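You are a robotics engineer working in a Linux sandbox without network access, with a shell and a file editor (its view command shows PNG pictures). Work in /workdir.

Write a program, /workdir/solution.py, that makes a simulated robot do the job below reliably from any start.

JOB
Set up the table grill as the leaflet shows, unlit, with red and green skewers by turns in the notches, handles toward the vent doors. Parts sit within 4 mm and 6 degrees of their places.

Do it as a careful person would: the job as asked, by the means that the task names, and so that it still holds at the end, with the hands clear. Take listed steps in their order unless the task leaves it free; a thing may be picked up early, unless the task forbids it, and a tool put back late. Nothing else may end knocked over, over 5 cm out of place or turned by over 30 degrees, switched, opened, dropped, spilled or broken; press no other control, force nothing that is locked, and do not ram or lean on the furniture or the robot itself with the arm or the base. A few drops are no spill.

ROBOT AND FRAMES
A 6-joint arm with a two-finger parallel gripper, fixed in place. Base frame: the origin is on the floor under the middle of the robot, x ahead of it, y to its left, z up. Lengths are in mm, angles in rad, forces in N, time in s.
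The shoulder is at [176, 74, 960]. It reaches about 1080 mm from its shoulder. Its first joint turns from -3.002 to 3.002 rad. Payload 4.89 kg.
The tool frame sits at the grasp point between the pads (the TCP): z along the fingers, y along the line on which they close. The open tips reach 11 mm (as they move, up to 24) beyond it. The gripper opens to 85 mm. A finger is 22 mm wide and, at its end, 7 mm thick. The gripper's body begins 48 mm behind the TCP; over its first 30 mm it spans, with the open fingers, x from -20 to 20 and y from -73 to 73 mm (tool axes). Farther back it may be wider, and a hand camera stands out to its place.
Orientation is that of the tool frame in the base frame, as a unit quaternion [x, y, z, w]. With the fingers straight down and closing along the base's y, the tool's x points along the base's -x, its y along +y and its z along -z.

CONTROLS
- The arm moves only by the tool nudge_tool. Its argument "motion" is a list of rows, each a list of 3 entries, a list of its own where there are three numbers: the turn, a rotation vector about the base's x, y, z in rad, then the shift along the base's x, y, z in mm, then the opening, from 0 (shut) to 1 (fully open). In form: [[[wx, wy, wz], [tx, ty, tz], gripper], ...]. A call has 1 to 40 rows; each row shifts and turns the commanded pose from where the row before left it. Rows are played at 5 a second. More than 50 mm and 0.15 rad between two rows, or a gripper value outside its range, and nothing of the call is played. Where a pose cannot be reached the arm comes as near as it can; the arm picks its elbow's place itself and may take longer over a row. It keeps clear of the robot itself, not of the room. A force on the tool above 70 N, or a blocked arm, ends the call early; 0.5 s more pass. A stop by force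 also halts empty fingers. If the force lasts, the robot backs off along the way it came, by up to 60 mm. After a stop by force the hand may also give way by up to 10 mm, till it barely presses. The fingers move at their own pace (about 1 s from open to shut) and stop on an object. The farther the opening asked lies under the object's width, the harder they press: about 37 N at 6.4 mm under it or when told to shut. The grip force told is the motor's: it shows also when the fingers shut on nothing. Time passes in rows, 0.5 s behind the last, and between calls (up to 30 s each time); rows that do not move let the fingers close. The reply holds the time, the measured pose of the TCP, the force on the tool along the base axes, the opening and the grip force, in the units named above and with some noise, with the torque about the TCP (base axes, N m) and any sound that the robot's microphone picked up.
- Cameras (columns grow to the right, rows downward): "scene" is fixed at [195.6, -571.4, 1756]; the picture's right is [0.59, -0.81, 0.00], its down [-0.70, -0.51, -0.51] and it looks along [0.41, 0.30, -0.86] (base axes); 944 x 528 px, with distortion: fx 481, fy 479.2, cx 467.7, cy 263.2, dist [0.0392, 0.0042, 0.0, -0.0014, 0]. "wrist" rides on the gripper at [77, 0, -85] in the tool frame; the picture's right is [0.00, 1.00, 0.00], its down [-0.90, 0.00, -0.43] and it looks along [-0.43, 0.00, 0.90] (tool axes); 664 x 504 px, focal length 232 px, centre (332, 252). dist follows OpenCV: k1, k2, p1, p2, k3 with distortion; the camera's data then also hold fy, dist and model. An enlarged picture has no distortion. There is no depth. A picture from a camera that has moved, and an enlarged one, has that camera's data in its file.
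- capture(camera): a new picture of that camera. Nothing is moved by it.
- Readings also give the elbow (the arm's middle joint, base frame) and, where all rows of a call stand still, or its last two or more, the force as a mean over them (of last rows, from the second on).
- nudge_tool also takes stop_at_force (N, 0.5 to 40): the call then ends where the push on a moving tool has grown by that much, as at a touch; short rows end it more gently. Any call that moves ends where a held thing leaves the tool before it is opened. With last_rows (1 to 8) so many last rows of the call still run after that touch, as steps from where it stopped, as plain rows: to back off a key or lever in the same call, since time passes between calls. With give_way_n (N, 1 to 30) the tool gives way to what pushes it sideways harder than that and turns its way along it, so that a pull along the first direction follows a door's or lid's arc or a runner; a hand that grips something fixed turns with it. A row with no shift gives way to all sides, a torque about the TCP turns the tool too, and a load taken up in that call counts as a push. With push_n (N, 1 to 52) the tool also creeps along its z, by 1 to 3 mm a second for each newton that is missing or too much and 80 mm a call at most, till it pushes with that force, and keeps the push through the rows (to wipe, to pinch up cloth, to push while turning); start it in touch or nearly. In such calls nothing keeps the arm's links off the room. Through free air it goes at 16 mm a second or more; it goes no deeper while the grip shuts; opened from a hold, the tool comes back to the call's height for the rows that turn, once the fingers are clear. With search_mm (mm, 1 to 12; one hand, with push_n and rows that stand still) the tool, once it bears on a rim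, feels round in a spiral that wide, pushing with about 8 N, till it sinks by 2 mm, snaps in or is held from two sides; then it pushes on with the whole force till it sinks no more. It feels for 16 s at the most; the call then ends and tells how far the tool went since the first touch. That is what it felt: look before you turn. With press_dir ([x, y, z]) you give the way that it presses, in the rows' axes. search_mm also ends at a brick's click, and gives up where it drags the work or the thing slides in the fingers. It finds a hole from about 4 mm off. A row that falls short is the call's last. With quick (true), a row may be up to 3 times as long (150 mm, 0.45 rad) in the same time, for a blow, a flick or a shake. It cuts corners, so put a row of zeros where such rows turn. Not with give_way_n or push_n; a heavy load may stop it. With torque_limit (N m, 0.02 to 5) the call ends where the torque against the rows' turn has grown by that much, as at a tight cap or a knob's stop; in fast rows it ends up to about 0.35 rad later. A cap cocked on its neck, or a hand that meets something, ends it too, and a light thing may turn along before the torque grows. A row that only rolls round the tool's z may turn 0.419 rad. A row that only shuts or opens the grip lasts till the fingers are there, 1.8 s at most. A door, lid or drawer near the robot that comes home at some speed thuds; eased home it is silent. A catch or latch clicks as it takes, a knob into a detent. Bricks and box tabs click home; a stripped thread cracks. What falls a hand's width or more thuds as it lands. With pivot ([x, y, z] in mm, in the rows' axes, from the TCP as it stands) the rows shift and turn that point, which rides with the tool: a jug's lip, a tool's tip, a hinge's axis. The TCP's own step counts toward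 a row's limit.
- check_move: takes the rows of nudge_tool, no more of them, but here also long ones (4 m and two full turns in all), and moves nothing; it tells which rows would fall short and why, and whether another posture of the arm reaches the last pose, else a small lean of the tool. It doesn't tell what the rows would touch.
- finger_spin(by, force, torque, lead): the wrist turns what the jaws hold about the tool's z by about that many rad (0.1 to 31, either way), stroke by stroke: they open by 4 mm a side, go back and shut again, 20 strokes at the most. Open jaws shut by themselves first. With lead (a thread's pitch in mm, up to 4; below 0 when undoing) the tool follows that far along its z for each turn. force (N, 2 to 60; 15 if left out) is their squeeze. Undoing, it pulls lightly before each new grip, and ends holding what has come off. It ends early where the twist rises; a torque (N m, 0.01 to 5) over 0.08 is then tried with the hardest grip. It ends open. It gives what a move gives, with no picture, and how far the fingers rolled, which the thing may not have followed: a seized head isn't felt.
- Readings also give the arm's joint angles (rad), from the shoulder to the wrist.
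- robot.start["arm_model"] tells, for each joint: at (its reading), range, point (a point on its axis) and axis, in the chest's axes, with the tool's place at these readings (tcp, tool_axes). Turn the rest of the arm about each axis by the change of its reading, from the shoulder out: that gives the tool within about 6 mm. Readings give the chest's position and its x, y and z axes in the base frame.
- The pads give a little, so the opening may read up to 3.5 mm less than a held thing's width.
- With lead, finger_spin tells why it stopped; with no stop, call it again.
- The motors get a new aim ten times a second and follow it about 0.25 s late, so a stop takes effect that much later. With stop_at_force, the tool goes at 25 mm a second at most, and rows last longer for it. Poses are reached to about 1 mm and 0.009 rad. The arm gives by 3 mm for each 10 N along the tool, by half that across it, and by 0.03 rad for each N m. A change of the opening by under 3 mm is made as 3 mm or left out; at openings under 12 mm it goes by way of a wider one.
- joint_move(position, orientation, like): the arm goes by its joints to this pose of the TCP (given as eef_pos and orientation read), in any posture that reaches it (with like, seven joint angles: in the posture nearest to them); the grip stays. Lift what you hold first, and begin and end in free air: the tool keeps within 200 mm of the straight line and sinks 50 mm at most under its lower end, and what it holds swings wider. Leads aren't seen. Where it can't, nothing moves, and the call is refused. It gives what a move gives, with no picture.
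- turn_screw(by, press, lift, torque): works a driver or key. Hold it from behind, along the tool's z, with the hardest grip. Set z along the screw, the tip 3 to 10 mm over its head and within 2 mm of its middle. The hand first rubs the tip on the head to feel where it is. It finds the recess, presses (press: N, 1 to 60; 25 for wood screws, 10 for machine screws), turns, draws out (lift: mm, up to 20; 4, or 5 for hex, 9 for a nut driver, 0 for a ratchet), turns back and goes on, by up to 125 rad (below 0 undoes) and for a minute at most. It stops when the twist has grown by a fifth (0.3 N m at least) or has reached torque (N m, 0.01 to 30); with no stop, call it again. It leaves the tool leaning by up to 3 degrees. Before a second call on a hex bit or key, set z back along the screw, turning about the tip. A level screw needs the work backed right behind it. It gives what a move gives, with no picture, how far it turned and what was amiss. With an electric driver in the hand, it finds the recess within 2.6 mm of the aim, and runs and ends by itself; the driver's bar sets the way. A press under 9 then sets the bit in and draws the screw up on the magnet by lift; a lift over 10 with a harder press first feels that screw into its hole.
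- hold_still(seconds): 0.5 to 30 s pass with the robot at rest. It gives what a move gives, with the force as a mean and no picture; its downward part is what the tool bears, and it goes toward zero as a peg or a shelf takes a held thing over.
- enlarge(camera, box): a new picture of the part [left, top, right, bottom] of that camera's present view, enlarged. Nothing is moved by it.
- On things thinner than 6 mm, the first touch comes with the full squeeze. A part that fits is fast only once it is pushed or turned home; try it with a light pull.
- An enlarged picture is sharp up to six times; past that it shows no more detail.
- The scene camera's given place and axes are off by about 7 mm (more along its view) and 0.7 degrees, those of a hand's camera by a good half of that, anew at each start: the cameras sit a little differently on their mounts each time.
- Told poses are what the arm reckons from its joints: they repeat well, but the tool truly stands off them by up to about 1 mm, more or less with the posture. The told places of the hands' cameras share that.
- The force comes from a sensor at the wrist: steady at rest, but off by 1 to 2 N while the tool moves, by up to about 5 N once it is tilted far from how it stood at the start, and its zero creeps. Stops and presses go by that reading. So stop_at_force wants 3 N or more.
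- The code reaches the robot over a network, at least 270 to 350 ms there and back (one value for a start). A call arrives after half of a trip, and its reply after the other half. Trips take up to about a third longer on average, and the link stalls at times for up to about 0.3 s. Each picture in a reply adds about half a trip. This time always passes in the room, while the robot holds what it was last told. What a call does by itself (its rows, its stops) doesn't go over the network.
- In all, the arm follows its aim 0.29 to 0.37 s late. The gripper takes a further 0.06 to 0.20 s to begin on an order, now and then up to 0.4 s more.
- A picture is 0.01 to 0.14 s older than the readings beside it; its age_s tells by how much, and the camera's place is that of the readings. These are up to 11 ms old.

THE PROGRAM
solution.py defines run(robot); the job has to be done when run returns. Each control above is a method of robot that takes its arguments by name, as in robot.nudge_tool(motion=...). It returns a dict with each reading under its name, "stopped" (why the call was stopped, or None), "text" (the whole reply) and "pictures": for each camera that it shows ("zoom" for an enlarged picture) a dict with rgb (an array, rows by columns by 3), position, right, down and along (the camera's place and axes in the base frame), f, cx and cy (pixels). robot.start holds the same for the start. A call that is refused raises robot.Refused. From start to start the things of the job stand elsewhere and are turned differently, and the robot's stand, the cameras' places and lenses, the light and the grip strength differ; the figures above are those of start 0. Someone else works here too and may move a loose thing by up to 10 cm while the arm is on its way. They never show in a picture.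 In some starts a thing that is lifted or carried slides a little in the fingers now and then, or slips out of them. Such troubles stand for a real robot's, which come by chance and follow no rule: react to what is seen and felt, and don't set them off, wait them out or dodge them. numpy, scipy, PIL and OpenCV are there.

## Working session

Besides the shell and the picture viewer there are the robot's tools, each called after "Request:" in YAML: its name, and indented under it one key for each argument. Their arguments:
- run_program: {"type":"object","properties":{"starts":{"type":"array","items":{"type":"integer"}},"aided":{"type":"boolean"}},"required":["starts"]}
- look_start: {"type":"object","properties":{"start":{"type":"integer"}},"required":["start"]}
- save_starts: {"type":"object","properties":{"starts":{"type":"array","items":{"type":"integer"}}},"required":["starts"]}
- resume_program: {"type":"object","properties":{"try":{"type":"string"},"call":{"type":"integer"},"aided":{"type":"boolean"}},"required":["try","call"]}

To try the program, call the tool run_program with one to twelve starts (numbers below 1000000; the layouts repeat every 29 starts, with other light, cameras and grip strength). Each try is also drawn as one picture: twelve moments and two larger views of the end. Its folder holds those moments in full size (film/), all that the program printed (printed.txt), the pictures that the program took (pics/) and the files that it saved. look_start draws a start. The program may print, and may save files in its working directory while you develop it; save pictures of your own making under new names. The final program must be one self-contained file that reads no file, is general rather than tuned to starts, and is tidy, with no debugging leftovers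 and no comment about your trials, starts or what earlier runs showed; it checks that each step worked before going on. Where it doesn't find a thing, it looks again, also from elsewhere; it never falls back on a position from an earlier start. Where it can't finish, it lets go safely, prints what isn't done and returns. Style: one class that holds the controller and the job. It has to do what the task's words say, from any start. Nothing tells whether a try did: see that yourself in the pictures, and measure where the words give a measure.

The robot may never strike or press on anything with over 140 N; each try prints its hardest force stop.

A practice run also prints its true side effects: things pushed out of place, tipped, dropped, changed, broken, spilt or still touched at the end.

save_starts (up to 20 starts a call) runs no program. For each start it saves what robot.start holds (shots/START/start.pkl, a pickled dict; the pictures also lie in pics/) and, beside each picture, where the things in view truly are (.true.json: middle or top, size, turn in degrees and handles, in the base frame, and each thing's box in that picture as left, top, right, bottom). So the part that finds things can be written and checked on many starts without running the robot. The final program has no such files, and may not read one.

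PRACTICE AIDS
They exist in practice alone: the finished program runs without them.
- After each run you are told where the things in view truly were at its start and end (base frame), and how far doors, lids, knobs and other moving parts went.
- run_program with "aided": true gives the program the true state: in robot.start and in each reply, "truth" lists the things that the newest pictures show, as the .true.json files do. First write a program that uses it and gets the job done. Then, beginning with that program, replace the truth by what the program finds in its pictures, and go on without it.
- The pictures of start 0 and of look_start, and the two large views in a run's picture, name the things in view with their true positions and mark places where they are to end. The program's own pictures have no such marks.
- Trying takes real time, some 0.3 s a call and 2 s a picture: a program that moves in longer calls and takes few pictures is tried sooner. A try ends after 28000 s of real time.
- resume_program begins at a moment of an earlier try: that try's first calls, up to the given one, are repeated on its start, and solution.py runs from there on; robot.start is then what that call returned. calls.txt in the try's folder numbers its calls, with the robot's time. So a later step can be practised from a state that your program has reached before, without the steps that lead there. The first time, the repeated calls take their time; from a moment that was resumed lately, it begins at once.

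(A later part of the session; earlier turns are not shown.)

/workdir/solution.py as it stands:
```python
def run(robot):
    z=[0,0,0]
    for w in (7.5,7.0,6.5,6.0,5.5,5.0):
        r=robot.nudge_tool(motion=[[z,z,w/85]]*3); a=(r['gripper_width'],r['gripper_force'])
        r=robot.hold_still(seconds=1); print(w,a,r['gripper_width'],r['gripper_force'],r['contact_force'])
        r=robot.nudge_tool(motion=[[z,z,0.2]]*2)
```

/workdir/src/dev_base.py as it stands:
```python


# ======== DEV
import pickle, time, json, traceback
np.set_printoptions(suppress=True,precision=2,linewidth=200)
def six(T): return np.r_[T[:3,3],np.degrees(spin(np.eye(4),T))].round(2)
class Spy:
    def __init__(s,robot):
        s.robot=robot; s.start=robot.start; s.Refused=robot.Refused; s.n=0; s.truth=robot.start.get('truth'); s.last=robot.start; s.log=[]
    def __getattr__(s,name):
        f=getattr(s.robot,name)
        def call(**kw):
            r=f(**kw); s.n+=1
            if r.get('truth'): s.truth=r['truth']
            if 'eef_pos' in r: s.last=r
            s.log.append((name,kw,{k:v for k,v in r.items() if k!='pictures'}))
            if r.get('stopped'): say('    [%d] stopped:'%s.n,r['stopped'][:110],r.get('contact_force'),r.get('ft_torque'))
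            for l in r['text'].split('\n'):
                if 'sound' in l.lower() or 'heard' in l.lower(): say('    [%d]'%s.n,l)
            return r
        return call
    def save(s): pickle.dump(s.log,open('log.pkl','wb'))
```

View /workdir/tmp/m.png

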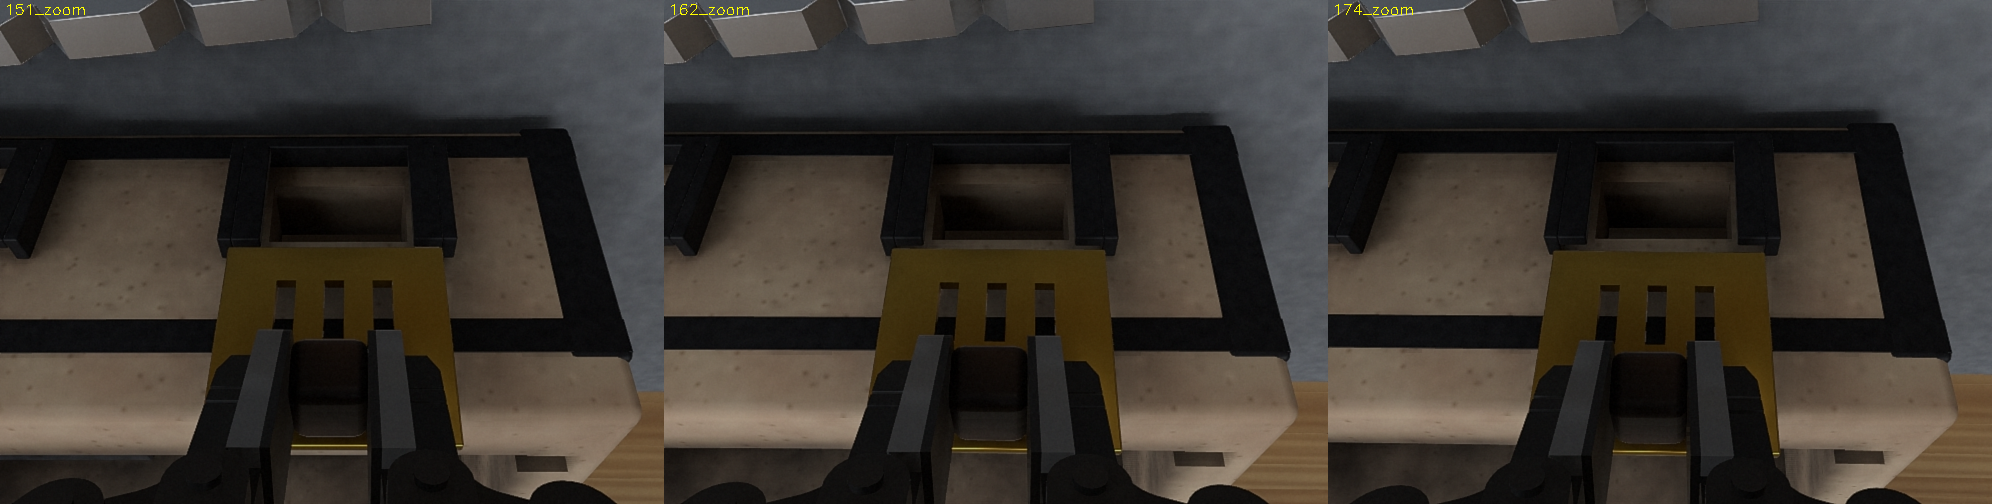

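```bash
cd /workdir && cat build.sh && wc -l src/*.py && cat src/c_job.py
```

```text
#!/bin/bash
# build.sh [dev tail]: joins the sources into solution.py
cd /workdir; cat src/a_models.py src/b_vision.py src/c_job.py > solution.py
if [ -n "$1" ]; then cat src/dev_base.py "$1" >> solution.py; fi
python3 -m py_compile solution.py && wc -l solution.py
  457 src/a_models.py
  317 src/b_vision.py
  503 src/c_job.py
   22 src/dev_base.py
 1299 total


# ---------------------------------------------------------------- the job

CRUISE = RIM + 42
WORKPLACE = (-570, 540, -270, 270)
SEEN = 0.3
NUDGES = [(0, 0), (0, 0.8), (0, -0.8), (0.8, 0), (-0.8, 0)]


class GrillJob:
    """Controls the arm and works through the leaflet. A setback raises RuntimeError and the step starts anew."""

    def __init__(self, robot):
        self.robot = robot
        start = robot.start
        self.shoulder = np.array(start["chest position"], float) + start["arm_model"]["point"][0]
        self.lens = make_view(start["pictures"]["wrist"])
        self.mount, self.biases = np.eye(4), [np.zeros(3)]
        self.opening = FULL_OPENING
        self.grill = self.held = None
        self.things = []
        self.note(start)

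    # ------------------------------------------------------------ moving

    def note(self, reply):
        self.reading = np.array(reply["eef_pos"], float)
        self.tool = pose(Rotation.from_quat(reply["orientation"]).as_matrix(),
                         self.reading + np.mean(self.biases, axis=0))
        self.width, self.force = reply["gripper_width"], np.array(reply["contact_force"])
        return reply.get("stopped")

    def rows(self, start, path, pace):
        """Rows along a path of poses, pace mm long at the most."""
        rows = []
        for a, b in zip([start, *path], path):
            turned, moved = spin(a, b), b[:3, 3] - a[:3, 3]
            count = int(max(norm(turned) / 0.14, norm(moved) / pace)) + 1
            rows += [[(turned / count).tolist(), (moved / count).tolist(), self.opening / FULL_OPENING]] * count
        return rows

    def play(self, rows, **options):
        """Plays rows; tells why they were stopped, if they were."""
        for first in range(0, len(rows), 40):
            stopped = self.note(self.robot.nudge_tool(motion=rows[first:first + 40], **options))
            if self.held and self.width < self.held.width - 5:
                self.lose_hold()
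            if stopped:
                return stopped
        return None

    def move(self, *path, pace=45.0):
        stopped = self.play(self.rows(self.tool, [*path, path[-1]], pace))
        if stopped or apart(self.tool, path[-1])[0] > 8:
            raise RuntimeError(f"the arm didn't get there ({stopped})")

    def set_jaws(self, opening):
        self.opening = float(np.clip(opening, 0, FULL_OPENING))
        self.play(self.rows(self.tool, [self.tool] * 2, 1))

    def settle(self, goal, tolerance, point=(0, 0, 0)):
        """Moves to a pose near by, until a point of the tool frame is that close to its place."""
        for _ in range(5):
            miss = carry(goal, point) - carry(self.tool, point)
            if norm(miss[:2]) < tolerance and abs(miss[2]) < 1.5 and apart(goal, self.tool)[1] < 0.6 * tolerance:
                return
            self.move(goal, pace=20)

    def lower(self, *legs, force=6.0, **options):
        """Goes straight down by legs of (mm, mm a row) until it touches; tells whether it did."""
        rows = [row for depth, pace in legs if abs(depth) > 0.2
                for row in self.rows(self.tool, [raised(self.tool, -depth)], pace)]
        return bool(self.play(rows, stop_at_force=force, **options))

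    def route(self, start, goal, grip=None):
        """Poses that lead over everything from start to goal, or None; grip holds the thing that is carried."""
        hand = hand_model(round(grip.width if grip else FULL_OPENING))
        loads = [(hand, np.eye(4))] + ([(grip.thing.shape, grip.frame)] if grip else [])
        corners = np.vstack([carry(frame, body.corners) for body, frame in loads])
        tall = [thing for thing in self.things if thing.kind == "leaflet"]
        floor = -np.inf if self.grill is None else self.grill[2, 3] + CRUISE
        for extra, way in itertools.product((0, 70), crossings(start, goal)):
            way = [raised(p, max(0, floor + extra - carry(p, corners)[:, 2].min())) for p in way]
            if all(posture(p, self.shoulder) for p in way[1:]) and \
                    all(self.gap(body, p @ frame, tall) > 12 for p in way[1::2] for body, frame in loads):
                return way
        return None

    def travel(self, goal):
        """Goes up, across and down to a pose."""
        legs = [self.route(self.tool, goal, self.held)]
        if legs[0] is None and self.grill is not None:
            hub = self.grill @ shift(0, -60, CRUISE + 90) @ turn("z", 90) @ DOWN
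            legs = [self.route(self.tool, hub, self.held), self.route(hub, goal, self.held)]
        if None in legs:
            raise RuntimeError("no way leads there")
        way = [p for leg in legs for p in leg]
        gentle = self.held is not None and self.held.thing.kind == "glaze pot"
        self.move(way[0], *way, way[-1], goal, pace=20 if gentle else 42)

    # ------------------------------------------------------------ room to move

    def gap(self, body, frame, things):
        """The least distance between a body at this pose and the things, up to 15 mm."""
        least = 15.0
        for thing in things:
            if least > 0:
                least = distance(body, thing.shape, inv(thing.frame) @ frame, least)
        return least

    def room(self, tool, opening, things):
        """How far the hand and the wrist stay from the table and the things; below 0 out of reach."""
        arm = posture(tool, self.shoulder)
        if arm is None:
            return -1.0
        hand, table = hand_model(round(opening)), self.grill[2, 3] - MAT_THICKNESS
        wrist = min([arm.joints[:, 2].min() - table] + [
            depths(thing.shape.solid, carry(inv(thing.frame), arm.joints)).min()
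            for thing in things if thing.kind in ("grill", "leaflet")])
        return min(wrist - WRIST_RADIUS - 10, carry(tool, hand.corners)[:, 2].min() - table, self.gap(hand, tool, things))

    def parts(self):
        return [thing for thing in self.things if thing.kind in GRIPS]

    def others(self, *left_out):
        return [thing for thing in self.things if not any(thing is other for other in left_out)]

    # ------------------------------------------------------------ looking

    def photo(self, points):
        """A picture of the hand camera, enlarged to these points."""
        size = np.array(self.lens.rgb.shape[1::-1], float)
        self.lens.camera = self.tool @ CAMERA @ self.mount
        pixels = np.clip(project(self.lens, points), 0, size)
        half = size / 2 * np.clip(((np.ptp(pixels, axis=0) + 24) / size).max(), 0.2, 1)
        middle = np.clip((pixels.min(0) + pixels.max(0)) / 2, half, size - half)
        if half[0] > 0.45 * size[0]:
            picture = self.robot.capture(camera="wrist")["pictures"]["wrist"]
        else:
            box = np.r_[middle - half, middle + half].round().astype(int).tolist()
            picture = self.robot.enlarge(camera="wrist", box=box)["pictures"]["zoom"]
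        view = make_view(picture, self.mount, self.width)
        self.biases = [*self.biases[-7:], view.tool[:3, 3] - self.reading]
        self.tool = view.tool.copy()
        return view

    def look(self, target, radius, away, side=0, zenith=15):
        """Looks at a place from the robot's side, or so many degrees round from it."""
        toward = heading(self.shoulder - target)
        choices = itertools.product((0, -15, 15, -30, 30, -60, 60), (0, 12, -12, 24, 36), (1, 0.85, 1.2))
        for round_by, more, scale in sorted(choices, key=lambda c: abs(c[0]) / 3 + abs(c[1]) + 60 * abs(c[2] - 1)):
            eye = shift(*target) @ turn("z", toward + side + round_by) @ turn("y", zenith + more) @ shift(z=away * scale)
            tool = eye @ turn("z", -90) @ turn("x", 180) @ inv(CAMERA)
            if posture(raised(tool, 10), self.shoulder) and (self.grill is None or self.room(tool, FULL_OPENING, self.things) > 14):
                self.opening = FULL_OPENING
                self.travel(tool)
                return self.photo(carry(eye, block(-radius, radius, -radius, radius, 0, 0) - away * scale * UP))
        raise RuntimeError("found no place to look from")

    def covers(self, *left_out):
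        return [(thing.shape.solid, thing.frame, 0.3) for thing in self.others(*left_out) if thing.kind != "leaflet"]

    def find_grill(self):
        """Finds the grill from afar, then fits it and the hand camera's mount from near by."""
        picture = self.robot.start["pictures"]["scene"]
        for attempt in range(4):
            views = [make_view(picture)]
            chart = make_chart(views, np.eye(4), (0, 1100, -1000, 1000), 6)
            guess = sweep(MODELS["rim"], chart, attempt // 2 + 1, (710, 750, 790))[-1].frame
            target = np.r_[guess[:2, 3], 860]
            views += [self.look(target, 260, 400, side, 20) for side in (-35, 35)]
            chart = make_chart(views[1:], shift(*target[:2]), (-120, 120, -120, 120), 4, margin=160)
            grill = sweep(MODELS["rim"], chart, 1, range(674, 830, 8))[0].frame
            grill = refine(MODELS["rim"], grill, views[1:], [], (9, 9, 9, 1e-3, 1e-3, 5), (9, 6, 4, 3))
            front = heading(-grill[:3, 1]) - heading(self.shoulder - grill[:3, 3])
            front = (front + 180) % 360 - 180
            for side, zenith, away in ((75, 25, 300), (0, 55, 270), (-75, 25, 300), (0, 0, 300)):
                views.append(self.look(carry(grill, (0, 0, 80)), 150, away, front + side, zenith))
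            grill, mount = calibrate(views[1:], grill, self.mount, (9, 9, 7, 5, 4, 3, 2, 1.5, 1, 1))
            if agreement(MODELS["grill"], grill, views[3:], []) > 0.5:
                self.grill, self.mount = grill, mount
                self.things = [self.record("grill", grill)]
                return
            self.look(carry(turn("z", (-45, 45)[attempt % 2]), target), 260, 400)
            picture = self.robot.capture(camera="scene")["pictures"]["scene"]
        raise RuntimeError("didn't find the grill")

    def record(self, kind, frame):
        return Record(kind=kind, shape=MODELS[kind], frame=frame, step=None, sure=False, score=1.0)

    def survey(self, side=0):
        """Looks the whole workplace over and finds what is not yet in its seat."""
        views = [self.look(carry(self.grill, (x, -10, 0)), 290, 430, side, zenith)
                 for x, zenith in ((380, 4), (170, 22), (-40, 4), (-250, 22), (-400, 10))]
        self.take_stock(views)

    def take_stock(self, views):
        self.things = [thing for thing in self.things if thing.step or thing.kind not in GRIPS]
        if len(self.things) == 1:
            for kind, area in (("mat", (-120, 120, -120, 120)), ("leaflet", (-450, 450, 170, 450))):
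                chart = make_chart(views, self.grill, area, 6, self.outlines(), 480)
                frame = sweep(MODELS[kind], chart, 1)[0].frame
                frame = refine(MODELS[kind], frame, views, self.covers(), (9, 9, 0.1, 0.01, 0.01, 3), (12, 8, 5, 3, 2))
                self.things.append(self.record(kind, frame))
        wanted = {kind: sum(s.kind == kind for s in STEPS) - sum(t.kind == kind for t in self.things) for kind in GRIPS}
        for thing in self.detect(make_chart(views, self.grill, WORKPLACE, 2.5, self.outlines()), wanted):
            thing.sure = self.level(thing) and thing.score > 0.5
            self.things.append(thing)

    def outlines(self):
        return [(thing.shape.bodies, thing.frame) for thing in self.things if thing.kind in ("grill", "leaflet")]

    def detect(self, chart, wanted, floors=(0, -MAT_THICKNESS)):
        """Up to so many things of each kind that the chart shows besides the known ones, the surest first."""
        def best(least):
            found = []
            for thing in sorted(guesses, key=lambda guess: -guess.score):
                if thing.score > least and sum(other.kind == thing.kind for other in found) < wanted[thing.kind] \
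                        and not any(overlap(thing, other) for other in self.parts() + found):
                    found.append(thing)
            return found

        guesses, covers = [], self.covers()
        for kind in [kind for kind in MODELS if wanted.get(kind)]:
            shape = MODELS[kind]
            for guess in sweep(shape, chart, wanted[kind] + 2, floors, 2 + len(shape.rests), self.parts() + best(0.62)):
                frame = refine(shape, guess.frame, chart.views, covers, (4, 4, 5, 8, 8, 6), (5, 3, 2, 1.5, 1))
                thing = self.record(kind, frame)
                thing.score = guess.score ** 0.25 * agreement(shape, frame, chart.views, covers) ** 0.75
                guesses.append(thing)
        self.guesses = guesses
        return best(SEEN)

    def level(self, thing):
        """Lays a thing's pose flat on the board if it is all but so; tells whether it is."""
        shape = thing.shape
        frame = max((thing.frame @ twin for twin in shape.twins), key=lambda twin: twin[2, 2] - 1e-3 * twin[0, 0])
        thing.frame, rest = frame, shape.rests[0]
        flat = shift(*frame[:2, 3], self.grill[2, 3]) @ turn("z", heading(frame[:3, 0])) @ rest
        if thing.kind == "vent door" or norm(carry(flat, shape.corners) - carry(frame, shape.corners), axis=1).max() > 5:
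            return False
        thing.frame = flat
        return True

    def fit(self, thing, views, starts, spread, axes=None):
        """The best of the fits from several start poses, the first of which is the likeliest, and its agreement."""
        covers = self.covers(thing)
        frames = [refine(thing.shape, start, views, covers, spread, axes=axes) for start in starts]
        scores = [agreement(thing.shape, frame, views, covers) for frame in frames]
        best = int(np.argmax(np.array(scores) - 0.04 * (np.arange(len(frames)) > 0)))
        return frames[best], scores[best]

    def locate(self, thing):
        """Fits a thing anew from two sides; forgets it if it isn't there."""
        shape = thing.shape
        middle = carry(thing.frame, shape.middle)
        views = [self.look(middle, shape.radius + 45, 150 + shape.radius, side, 25) for side in (-45, 45)]
        self.things = self.others(thing)
        x, y, _ = carry(inv(self.grill), middle)
        chart = make_chart(views, self.grill, (x - 40, x + 40, y - 40, y + 40), 2.0)
        floors = {0, -MAT_THICKNESS, max(0, round(carry(inv(self.grill) @ thing.frame, shape.corners)[:, 2].min()))}
        starts = [thing.frame] + [guess.frame for guess in sweep(shape, chart, 2, floors, 8, self.parts())]
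        thing.frame, thing.score = self.fit(thing, views, starts, (4, 4, 4, 8, 8, 6))
        if thing.score < 0.36:
            raise RuntimeError(f"the {thing.kind} isn't where it was")
        self.things.append(thing)
        self.level(thing)
        thing.sure = True

    # ------------------------------------------------------------ planning

    def leeway(self, tool, width, things, margins, heights):
        """The opening that leaves the most room on the way up from a pose, and that room."""
        best = Record(room=0.0, opening=None)
        for margin in margins:
            opening, room = min(width + 2 * margin, FULL_OPENING), margin + 0.0
            for height in heights:
                if room > best.room:
                    room = min(room, self.room(raised(tool, height), opening, things))
            if room > best.room:
                best = Record(room=room, opening=opening)
        return best

    def plan(self, thing, grips, goals, others):
        """The cheapest grip that takes a thing and lets it go at one of the goals, or None."""
        def strain(tool, height):
            arm = posture(tool, self.shoulder)
            if arm is None or posture(raised(tool, height), self.shoulder) is None or slant(-tool[:3, 2]) > 72:
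                return np.inf
            return 0.25 * abs(arm.roll) + 3 * max(0.0, abs(arm.roll) - 2.6) + 5 * max(0.0, abs(arm.bend - 1.5) - 0.9)

        @functools.lru_cache(maxsize=None)
        def entry(index):
            grip = grips[index]
            tool = thing.frame @ grip.taken
            way = self.leeway(tool, grip.width, others, (7, 4.5, 3), (0, 12, 30, 60))
            if way.room > 1:
                way.room = min(way.room, self.room(tool, grip.width, others) + 1,
                               self.gap(hand_model(round(way.opening)), tool, [thing]) + 2)
            return way

        options = []
        for index, grip in enumerate(grips):
            price = grip.cost + strain(thing.frame @ grip.taken, 70)
            if price < np.inf:
                options += [(price + goal.cost + strain(goal.frame @ grip.held, goal.rise), index, goal) for goal in goals]
        best = Record(cost=1e9, squeeze=0.0, grip=None)
        for price, index, goal in sorted(options, key=lambda option: option[0]):
            if price + 0.7 + 0.8 * best.squeeze > best.cost:
                break
            grip, way_in = grips[index], entry(index)
            for lift in goal.lifts if way_in.room > 1.2 else ():
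                if price + 5 / way_in.room + 0.8 * best.squeeze > best.cost:
                    break
                way_out = self.leeway(raised(goal.frame @ grip.held, lift), grip.width, others, (5, 3, 2), (0, 12, 35))
                squeeze = 5 / max(way_out.room, 1e-3) + 0.25 * lift
                cost = price + 5 / way_in.room + squeeze
                if way_out.room > 1.2 and cost < best.cost and goal.usable() and self.route(
                        thing.frame @ grip.taken, goal.frame @ grip.held, self.hold(thing, grip)):
                    best = Record(cost=cost, squeeze=squeeze, grip=grip, goal=goal, lift=lift, entry=way_in, exit=way_out)
        return best if best.grip else None

    def hold(self, thing, grip):
        return Record(thing=thing, frame=inv(grip.held), width=grip.width)

    def seating(self, thing, step, others):
        """A plan that takes a thing to a step's seat, or None."""
        goals = [Record(frame=self.grill @ step.seat @ twin, rise=step.mouth + 30, lifts=step.lifts, cost=0.0,
                        usable=lambda: True) for twin in thing.shape.twins if twin[2, 2] > 0.99]
        return self.plan(thing, GRIPS[thing.kind], goals, others)

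    def staging(self, thing, step, others):
        """A plan that lays a thing on a free place from which it can be taken better, or None."""
        shape, grips, around = thing.shape, GRIPS[thing.kind], range(0, 360, 30)
        standing = [other for other in others if other.kind != "mat"]
        spots = [self.grill @ shift(x, y) for x in (-340, -240, 240, 340) for y in (-120, -25, 70)]
        spots = [spot for spot in spots if self.gap(MODELS["glaze pot"], spot, standing) > 14]
        goals = []

        def offer(spots, yaws, release, rest, cost, checked=True):
            for spot, yaw in itertools.product(spots, yaws):
                landed = self.record(thing.kind, spot @ turn("z", yaw) @ rest)
                if self.gap(shape, raised(landed.frame, 12), others) > 10:
                    usable = functools.partial(self.seating, landed, step, others) if checked else lambda: True
                    goals.append(Record(frame=spot @ turn("z", yaw) @ release, landed=landed.frame, rise=60,
                                        lifts=(0,), cost=cost, usable=functools.lru_cache(maxsize=None)(usable)))

        if thing.kind == "vent door":
            grips = EDGE_GRIPS + grips
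            for lean in (50, 40, 32, 25):
                offer(spots, around, shift(0, -27, 0.8) @ turn("x", -lean), ON_BACK, (50 - lean) / 15)
            offer(spots, around, ON_BACK, ON_BACK, 2)
            offer(spots, (-30, 0, 30), shape.rests[0], shape.rests[0], 12, checked=False)
        else:
            offer(spots, around, shape.rests[0], shape.rests[0], 0.5)
        if thing.kind in ("ash pan", "fire grate"):
            offer([raised(self.grill, RIM)], (90, -90), np.eye(4), np.eye(4), 0)
        return self.plan(thing, grips, goals, others)

    # ------------------------------------------------------------ handling

    def lose_hold(self):
        kind, self.held = self.held.thing.kind, None
        raise RuntimeError(f"the {kind} slipped out of the fingers")

    def pick(self, thing, plan):
        """Checks from above that a thing is still there, takes it and lifts it a little."""
        grip, shape = plan.grip, thing.shape
        self.opening = FULL_OPENING
        self.travel(raised(thing.frame @ grip.taken, 65))
        view = self.photo(carry(thing.frame, shape.corners))
        frame, score = self.fit(thing, [view], [thing.frame], (2.5, 2.5, 0.5, 0.5, 0.5, 2.5))
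        thing.sure = False
        if score < 0.3 or offset(shape, frame, thing.frame)[0] > 5:
            raise RuntimeError(f"the {thing.kind} has moved")
        thing.frame, tool = frame, frame @ grip.taken
        self.set_jaws(plan.entry.opening)
        self.settle(raised(tool, 42), 1.0)
        self.lower((self.tool[2, 3] - tool[2, 3], 5))
        if self.tool[2, 3] > tool[2, 3] + 2.5:
            raise RuntimeError(f"the fingers touched something on the way to the {thing.kind}")
        self.set_jaws(0)
        if not -5 < self.width - grip.width < 2.5:
            self.set_jaws(plan.entry.opening)
            raise RuntimeError(f"the fingers didn't get the {thing.kind}")
        self.things, self.held = self.others(thing), self.hold(thing, grip)
        self.move(raised(self.tool, 25), pace=9)

    def regard(self, seat=None):
        """Sees how the thing sits in the fingers and, near a seat, where the grill stands from here."""
        held = self.held
        points = carry(self.tool @ held.frame, held.thing.shape.corners)
        view = self.photo(points if seat is None else np.vstack([points, carry(seat, block(-70, 70, -40, 40, 0, 30))]))
        pads = view.tool @ shift(z=tip_reach(held.width) - 6)
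        slides = [(0, 0, 0)] + [(x, z, a) for x, z in ((0, 0), (0, 5), (-5, 0), (5, 0)) for a in (0, -8, 8)][1:]
        starts = [pads @ shift(x, 0, z) @ turn("y", a) @ inv(pads) @ view.tool @ held.frame for x, z, a in slides]
        frame, score = self.fit(held.thing, [view], starts, (2, 0.3, 2, 0.5, 3, 0.5), pads)
        if score > 0.25:
            held.frame = inv(view.tool) @ frame
        covers = [(held.thing.shape.solid, frame, -1.0), *self.covers()]
        return refine(MODELS["grill"], self.grill, [view], covers, (1, 1, 0.4, 0.03, 0.03, 0.25), (2.5, 1.5, 1, 1))

    def insert(self, step, plan):
        """Brings the held thing over its seat, aims by sight and lowers it by touch."""
        local = inv(self.grill) @ plan.goal.frame
        aside = pose(place=self.grill[:3, 1] * step.standoff)
        self.travel(raised(aside @ plan.goal.frame @ inv(self.held.frame), step.mouth + 14))
        for dx, dy in NUDGES:
            for _ in range(3):
                seat = self.regard(plan.goal.frame) @ shift(dx, dy) @ local
                goal = seat @ inv(self.held.frame)
                above = raised(aside @ goal, step.mouth + 6)
                mm, degrees = apart(self.tool, above)
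                self.move(above, pace=20)
                if mm < 3 and degrees < 1 or not step.tight:
                    break
            self.settle(raised(goal, step.mouth + 3), 0.35 if step.tight else 0.8)
            height = self.tool[2, 3] - goal[2, 3]
            depth = height - plan.lift + (0 if plan.lift else 2)
            first = min(depth, 7) if step.tight else 0
            self.lower((first, 1.5), (max(0, depth - first - 5), 5), (min(5, depth - first), 1.5), force=5)
            if self.tool[2, 3] - goal[2, 3] < plan.lift + 2.5:
                return
            self.move(raised(goal, step.mouth + 6), pace=10)
        raise RuntimeError(f"the {step.kind} doesn't go in")

    def set_down(self, plan):
        self.travel(raised(plan.goal.frame @ inv(self.held.frame), 25))
        self.regard()
        goal = plan.goal.frame @ inv(self.held.frame)
        self.move(raised(goal, 6), pace=15)
        self.lower((6, 1.5), force=4)

    def release(self, opening):
        """Opens the fingers and takes them up and away."""
        thing = self.held.thing
        thing.frame, thing.sure, self.held = self.tool @ self.held.frame, False, None
        self.things.append(thing)
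        self.set_jaws(opening)
        self.lower((-18, 5))
        self.move(raised(self.tool, max(45, self.grill[2, 3] + RIM + 30 - self.tool[2, 3])), pace=20)
        self.set_jaws(FULL_OPENING)

    def seated(self, thing, step, views):
        """Whether the pictures show a thing in a step's seat."""
        covers = self.covers()
        grill = refine(MODELS["grill"], self.grill, views, covers, (1, 1, 0.4, 0.03, 0.03, 0.25), (2.5, 1.5, 1, 1))
        seat = nearest_twin(thing.shape, grill @ step.seat, thing.frame)
        starts = [seat] + [seat @ shift(*np.array(way) * 5) for way in ((1, 0, 0), (-1, 0, 0), (0, 1, 0), (0, -1, 0), (0, 0, 1))]
        frame, thing.score = self.fit(thing, views, starts, (3, 3, 1.5, 2, 2, 3))
        mm, degrees = offset(thing.shape, frame, seat)
        thing.frame = self.grill @ inv(grill) @ frame
        thing.step = step if thing.score > 0.25 and mm < 2.8 and degrees < 4 else None
        return thing.step is not None

    # ------------------------------------------------------------ the steps

    def install(self, step):
        """One go at a step: its part ends in the seat, or laid ready for the next go."""
        loose = [thing for thing in self.things if thing.kind == step.kind and not thing.step]
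        if not loose:
            return self.survey()
        seat = (self.grill @ step.seat)[:3, 3]
        thing = min(loose, key=lambda thing: norm(thing.frame[:3, 3] - seat))
        if not thing.sure:
            self.locate(thing)
        plan = self.seating(thing, step, self.others(thing))
        if plan:
            self.pick(thing, plan)
            self.insert(step, plan)
            self.release(plan.exit.opening)
            if not self.seated(thing, step, [self.photo(carry(thing.frame, 1.5 * thing.shape.corners))]):
                raise RuntimeError(f"the {step.kind} isn't seated")
        else:
            plan = self.staging(thing, step, self.others(thing))
            if plan is None:
                raise RuntimeError(f"found no way to take the {step.kind}")
            self.pick(thing, plan)
            self.set_down(plan)
            self.release(plan.exit.opening)
            thing.frame = plan.goal.landed

    def fill(self, step):
        for _ in range(5):
            if any(thing.step is step for thing in self.things):
                return
            try:
                self.install(step)
            except RuntimeError as setback:
                print(f"Setback: {setback}")
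                if self.held:
                    raise

    def work(self):
        self.find_grill()
        self.survey()
        for step in STEPS:
            self.fill(step)


def run(robot):
    GrillJob(robot).work()
```

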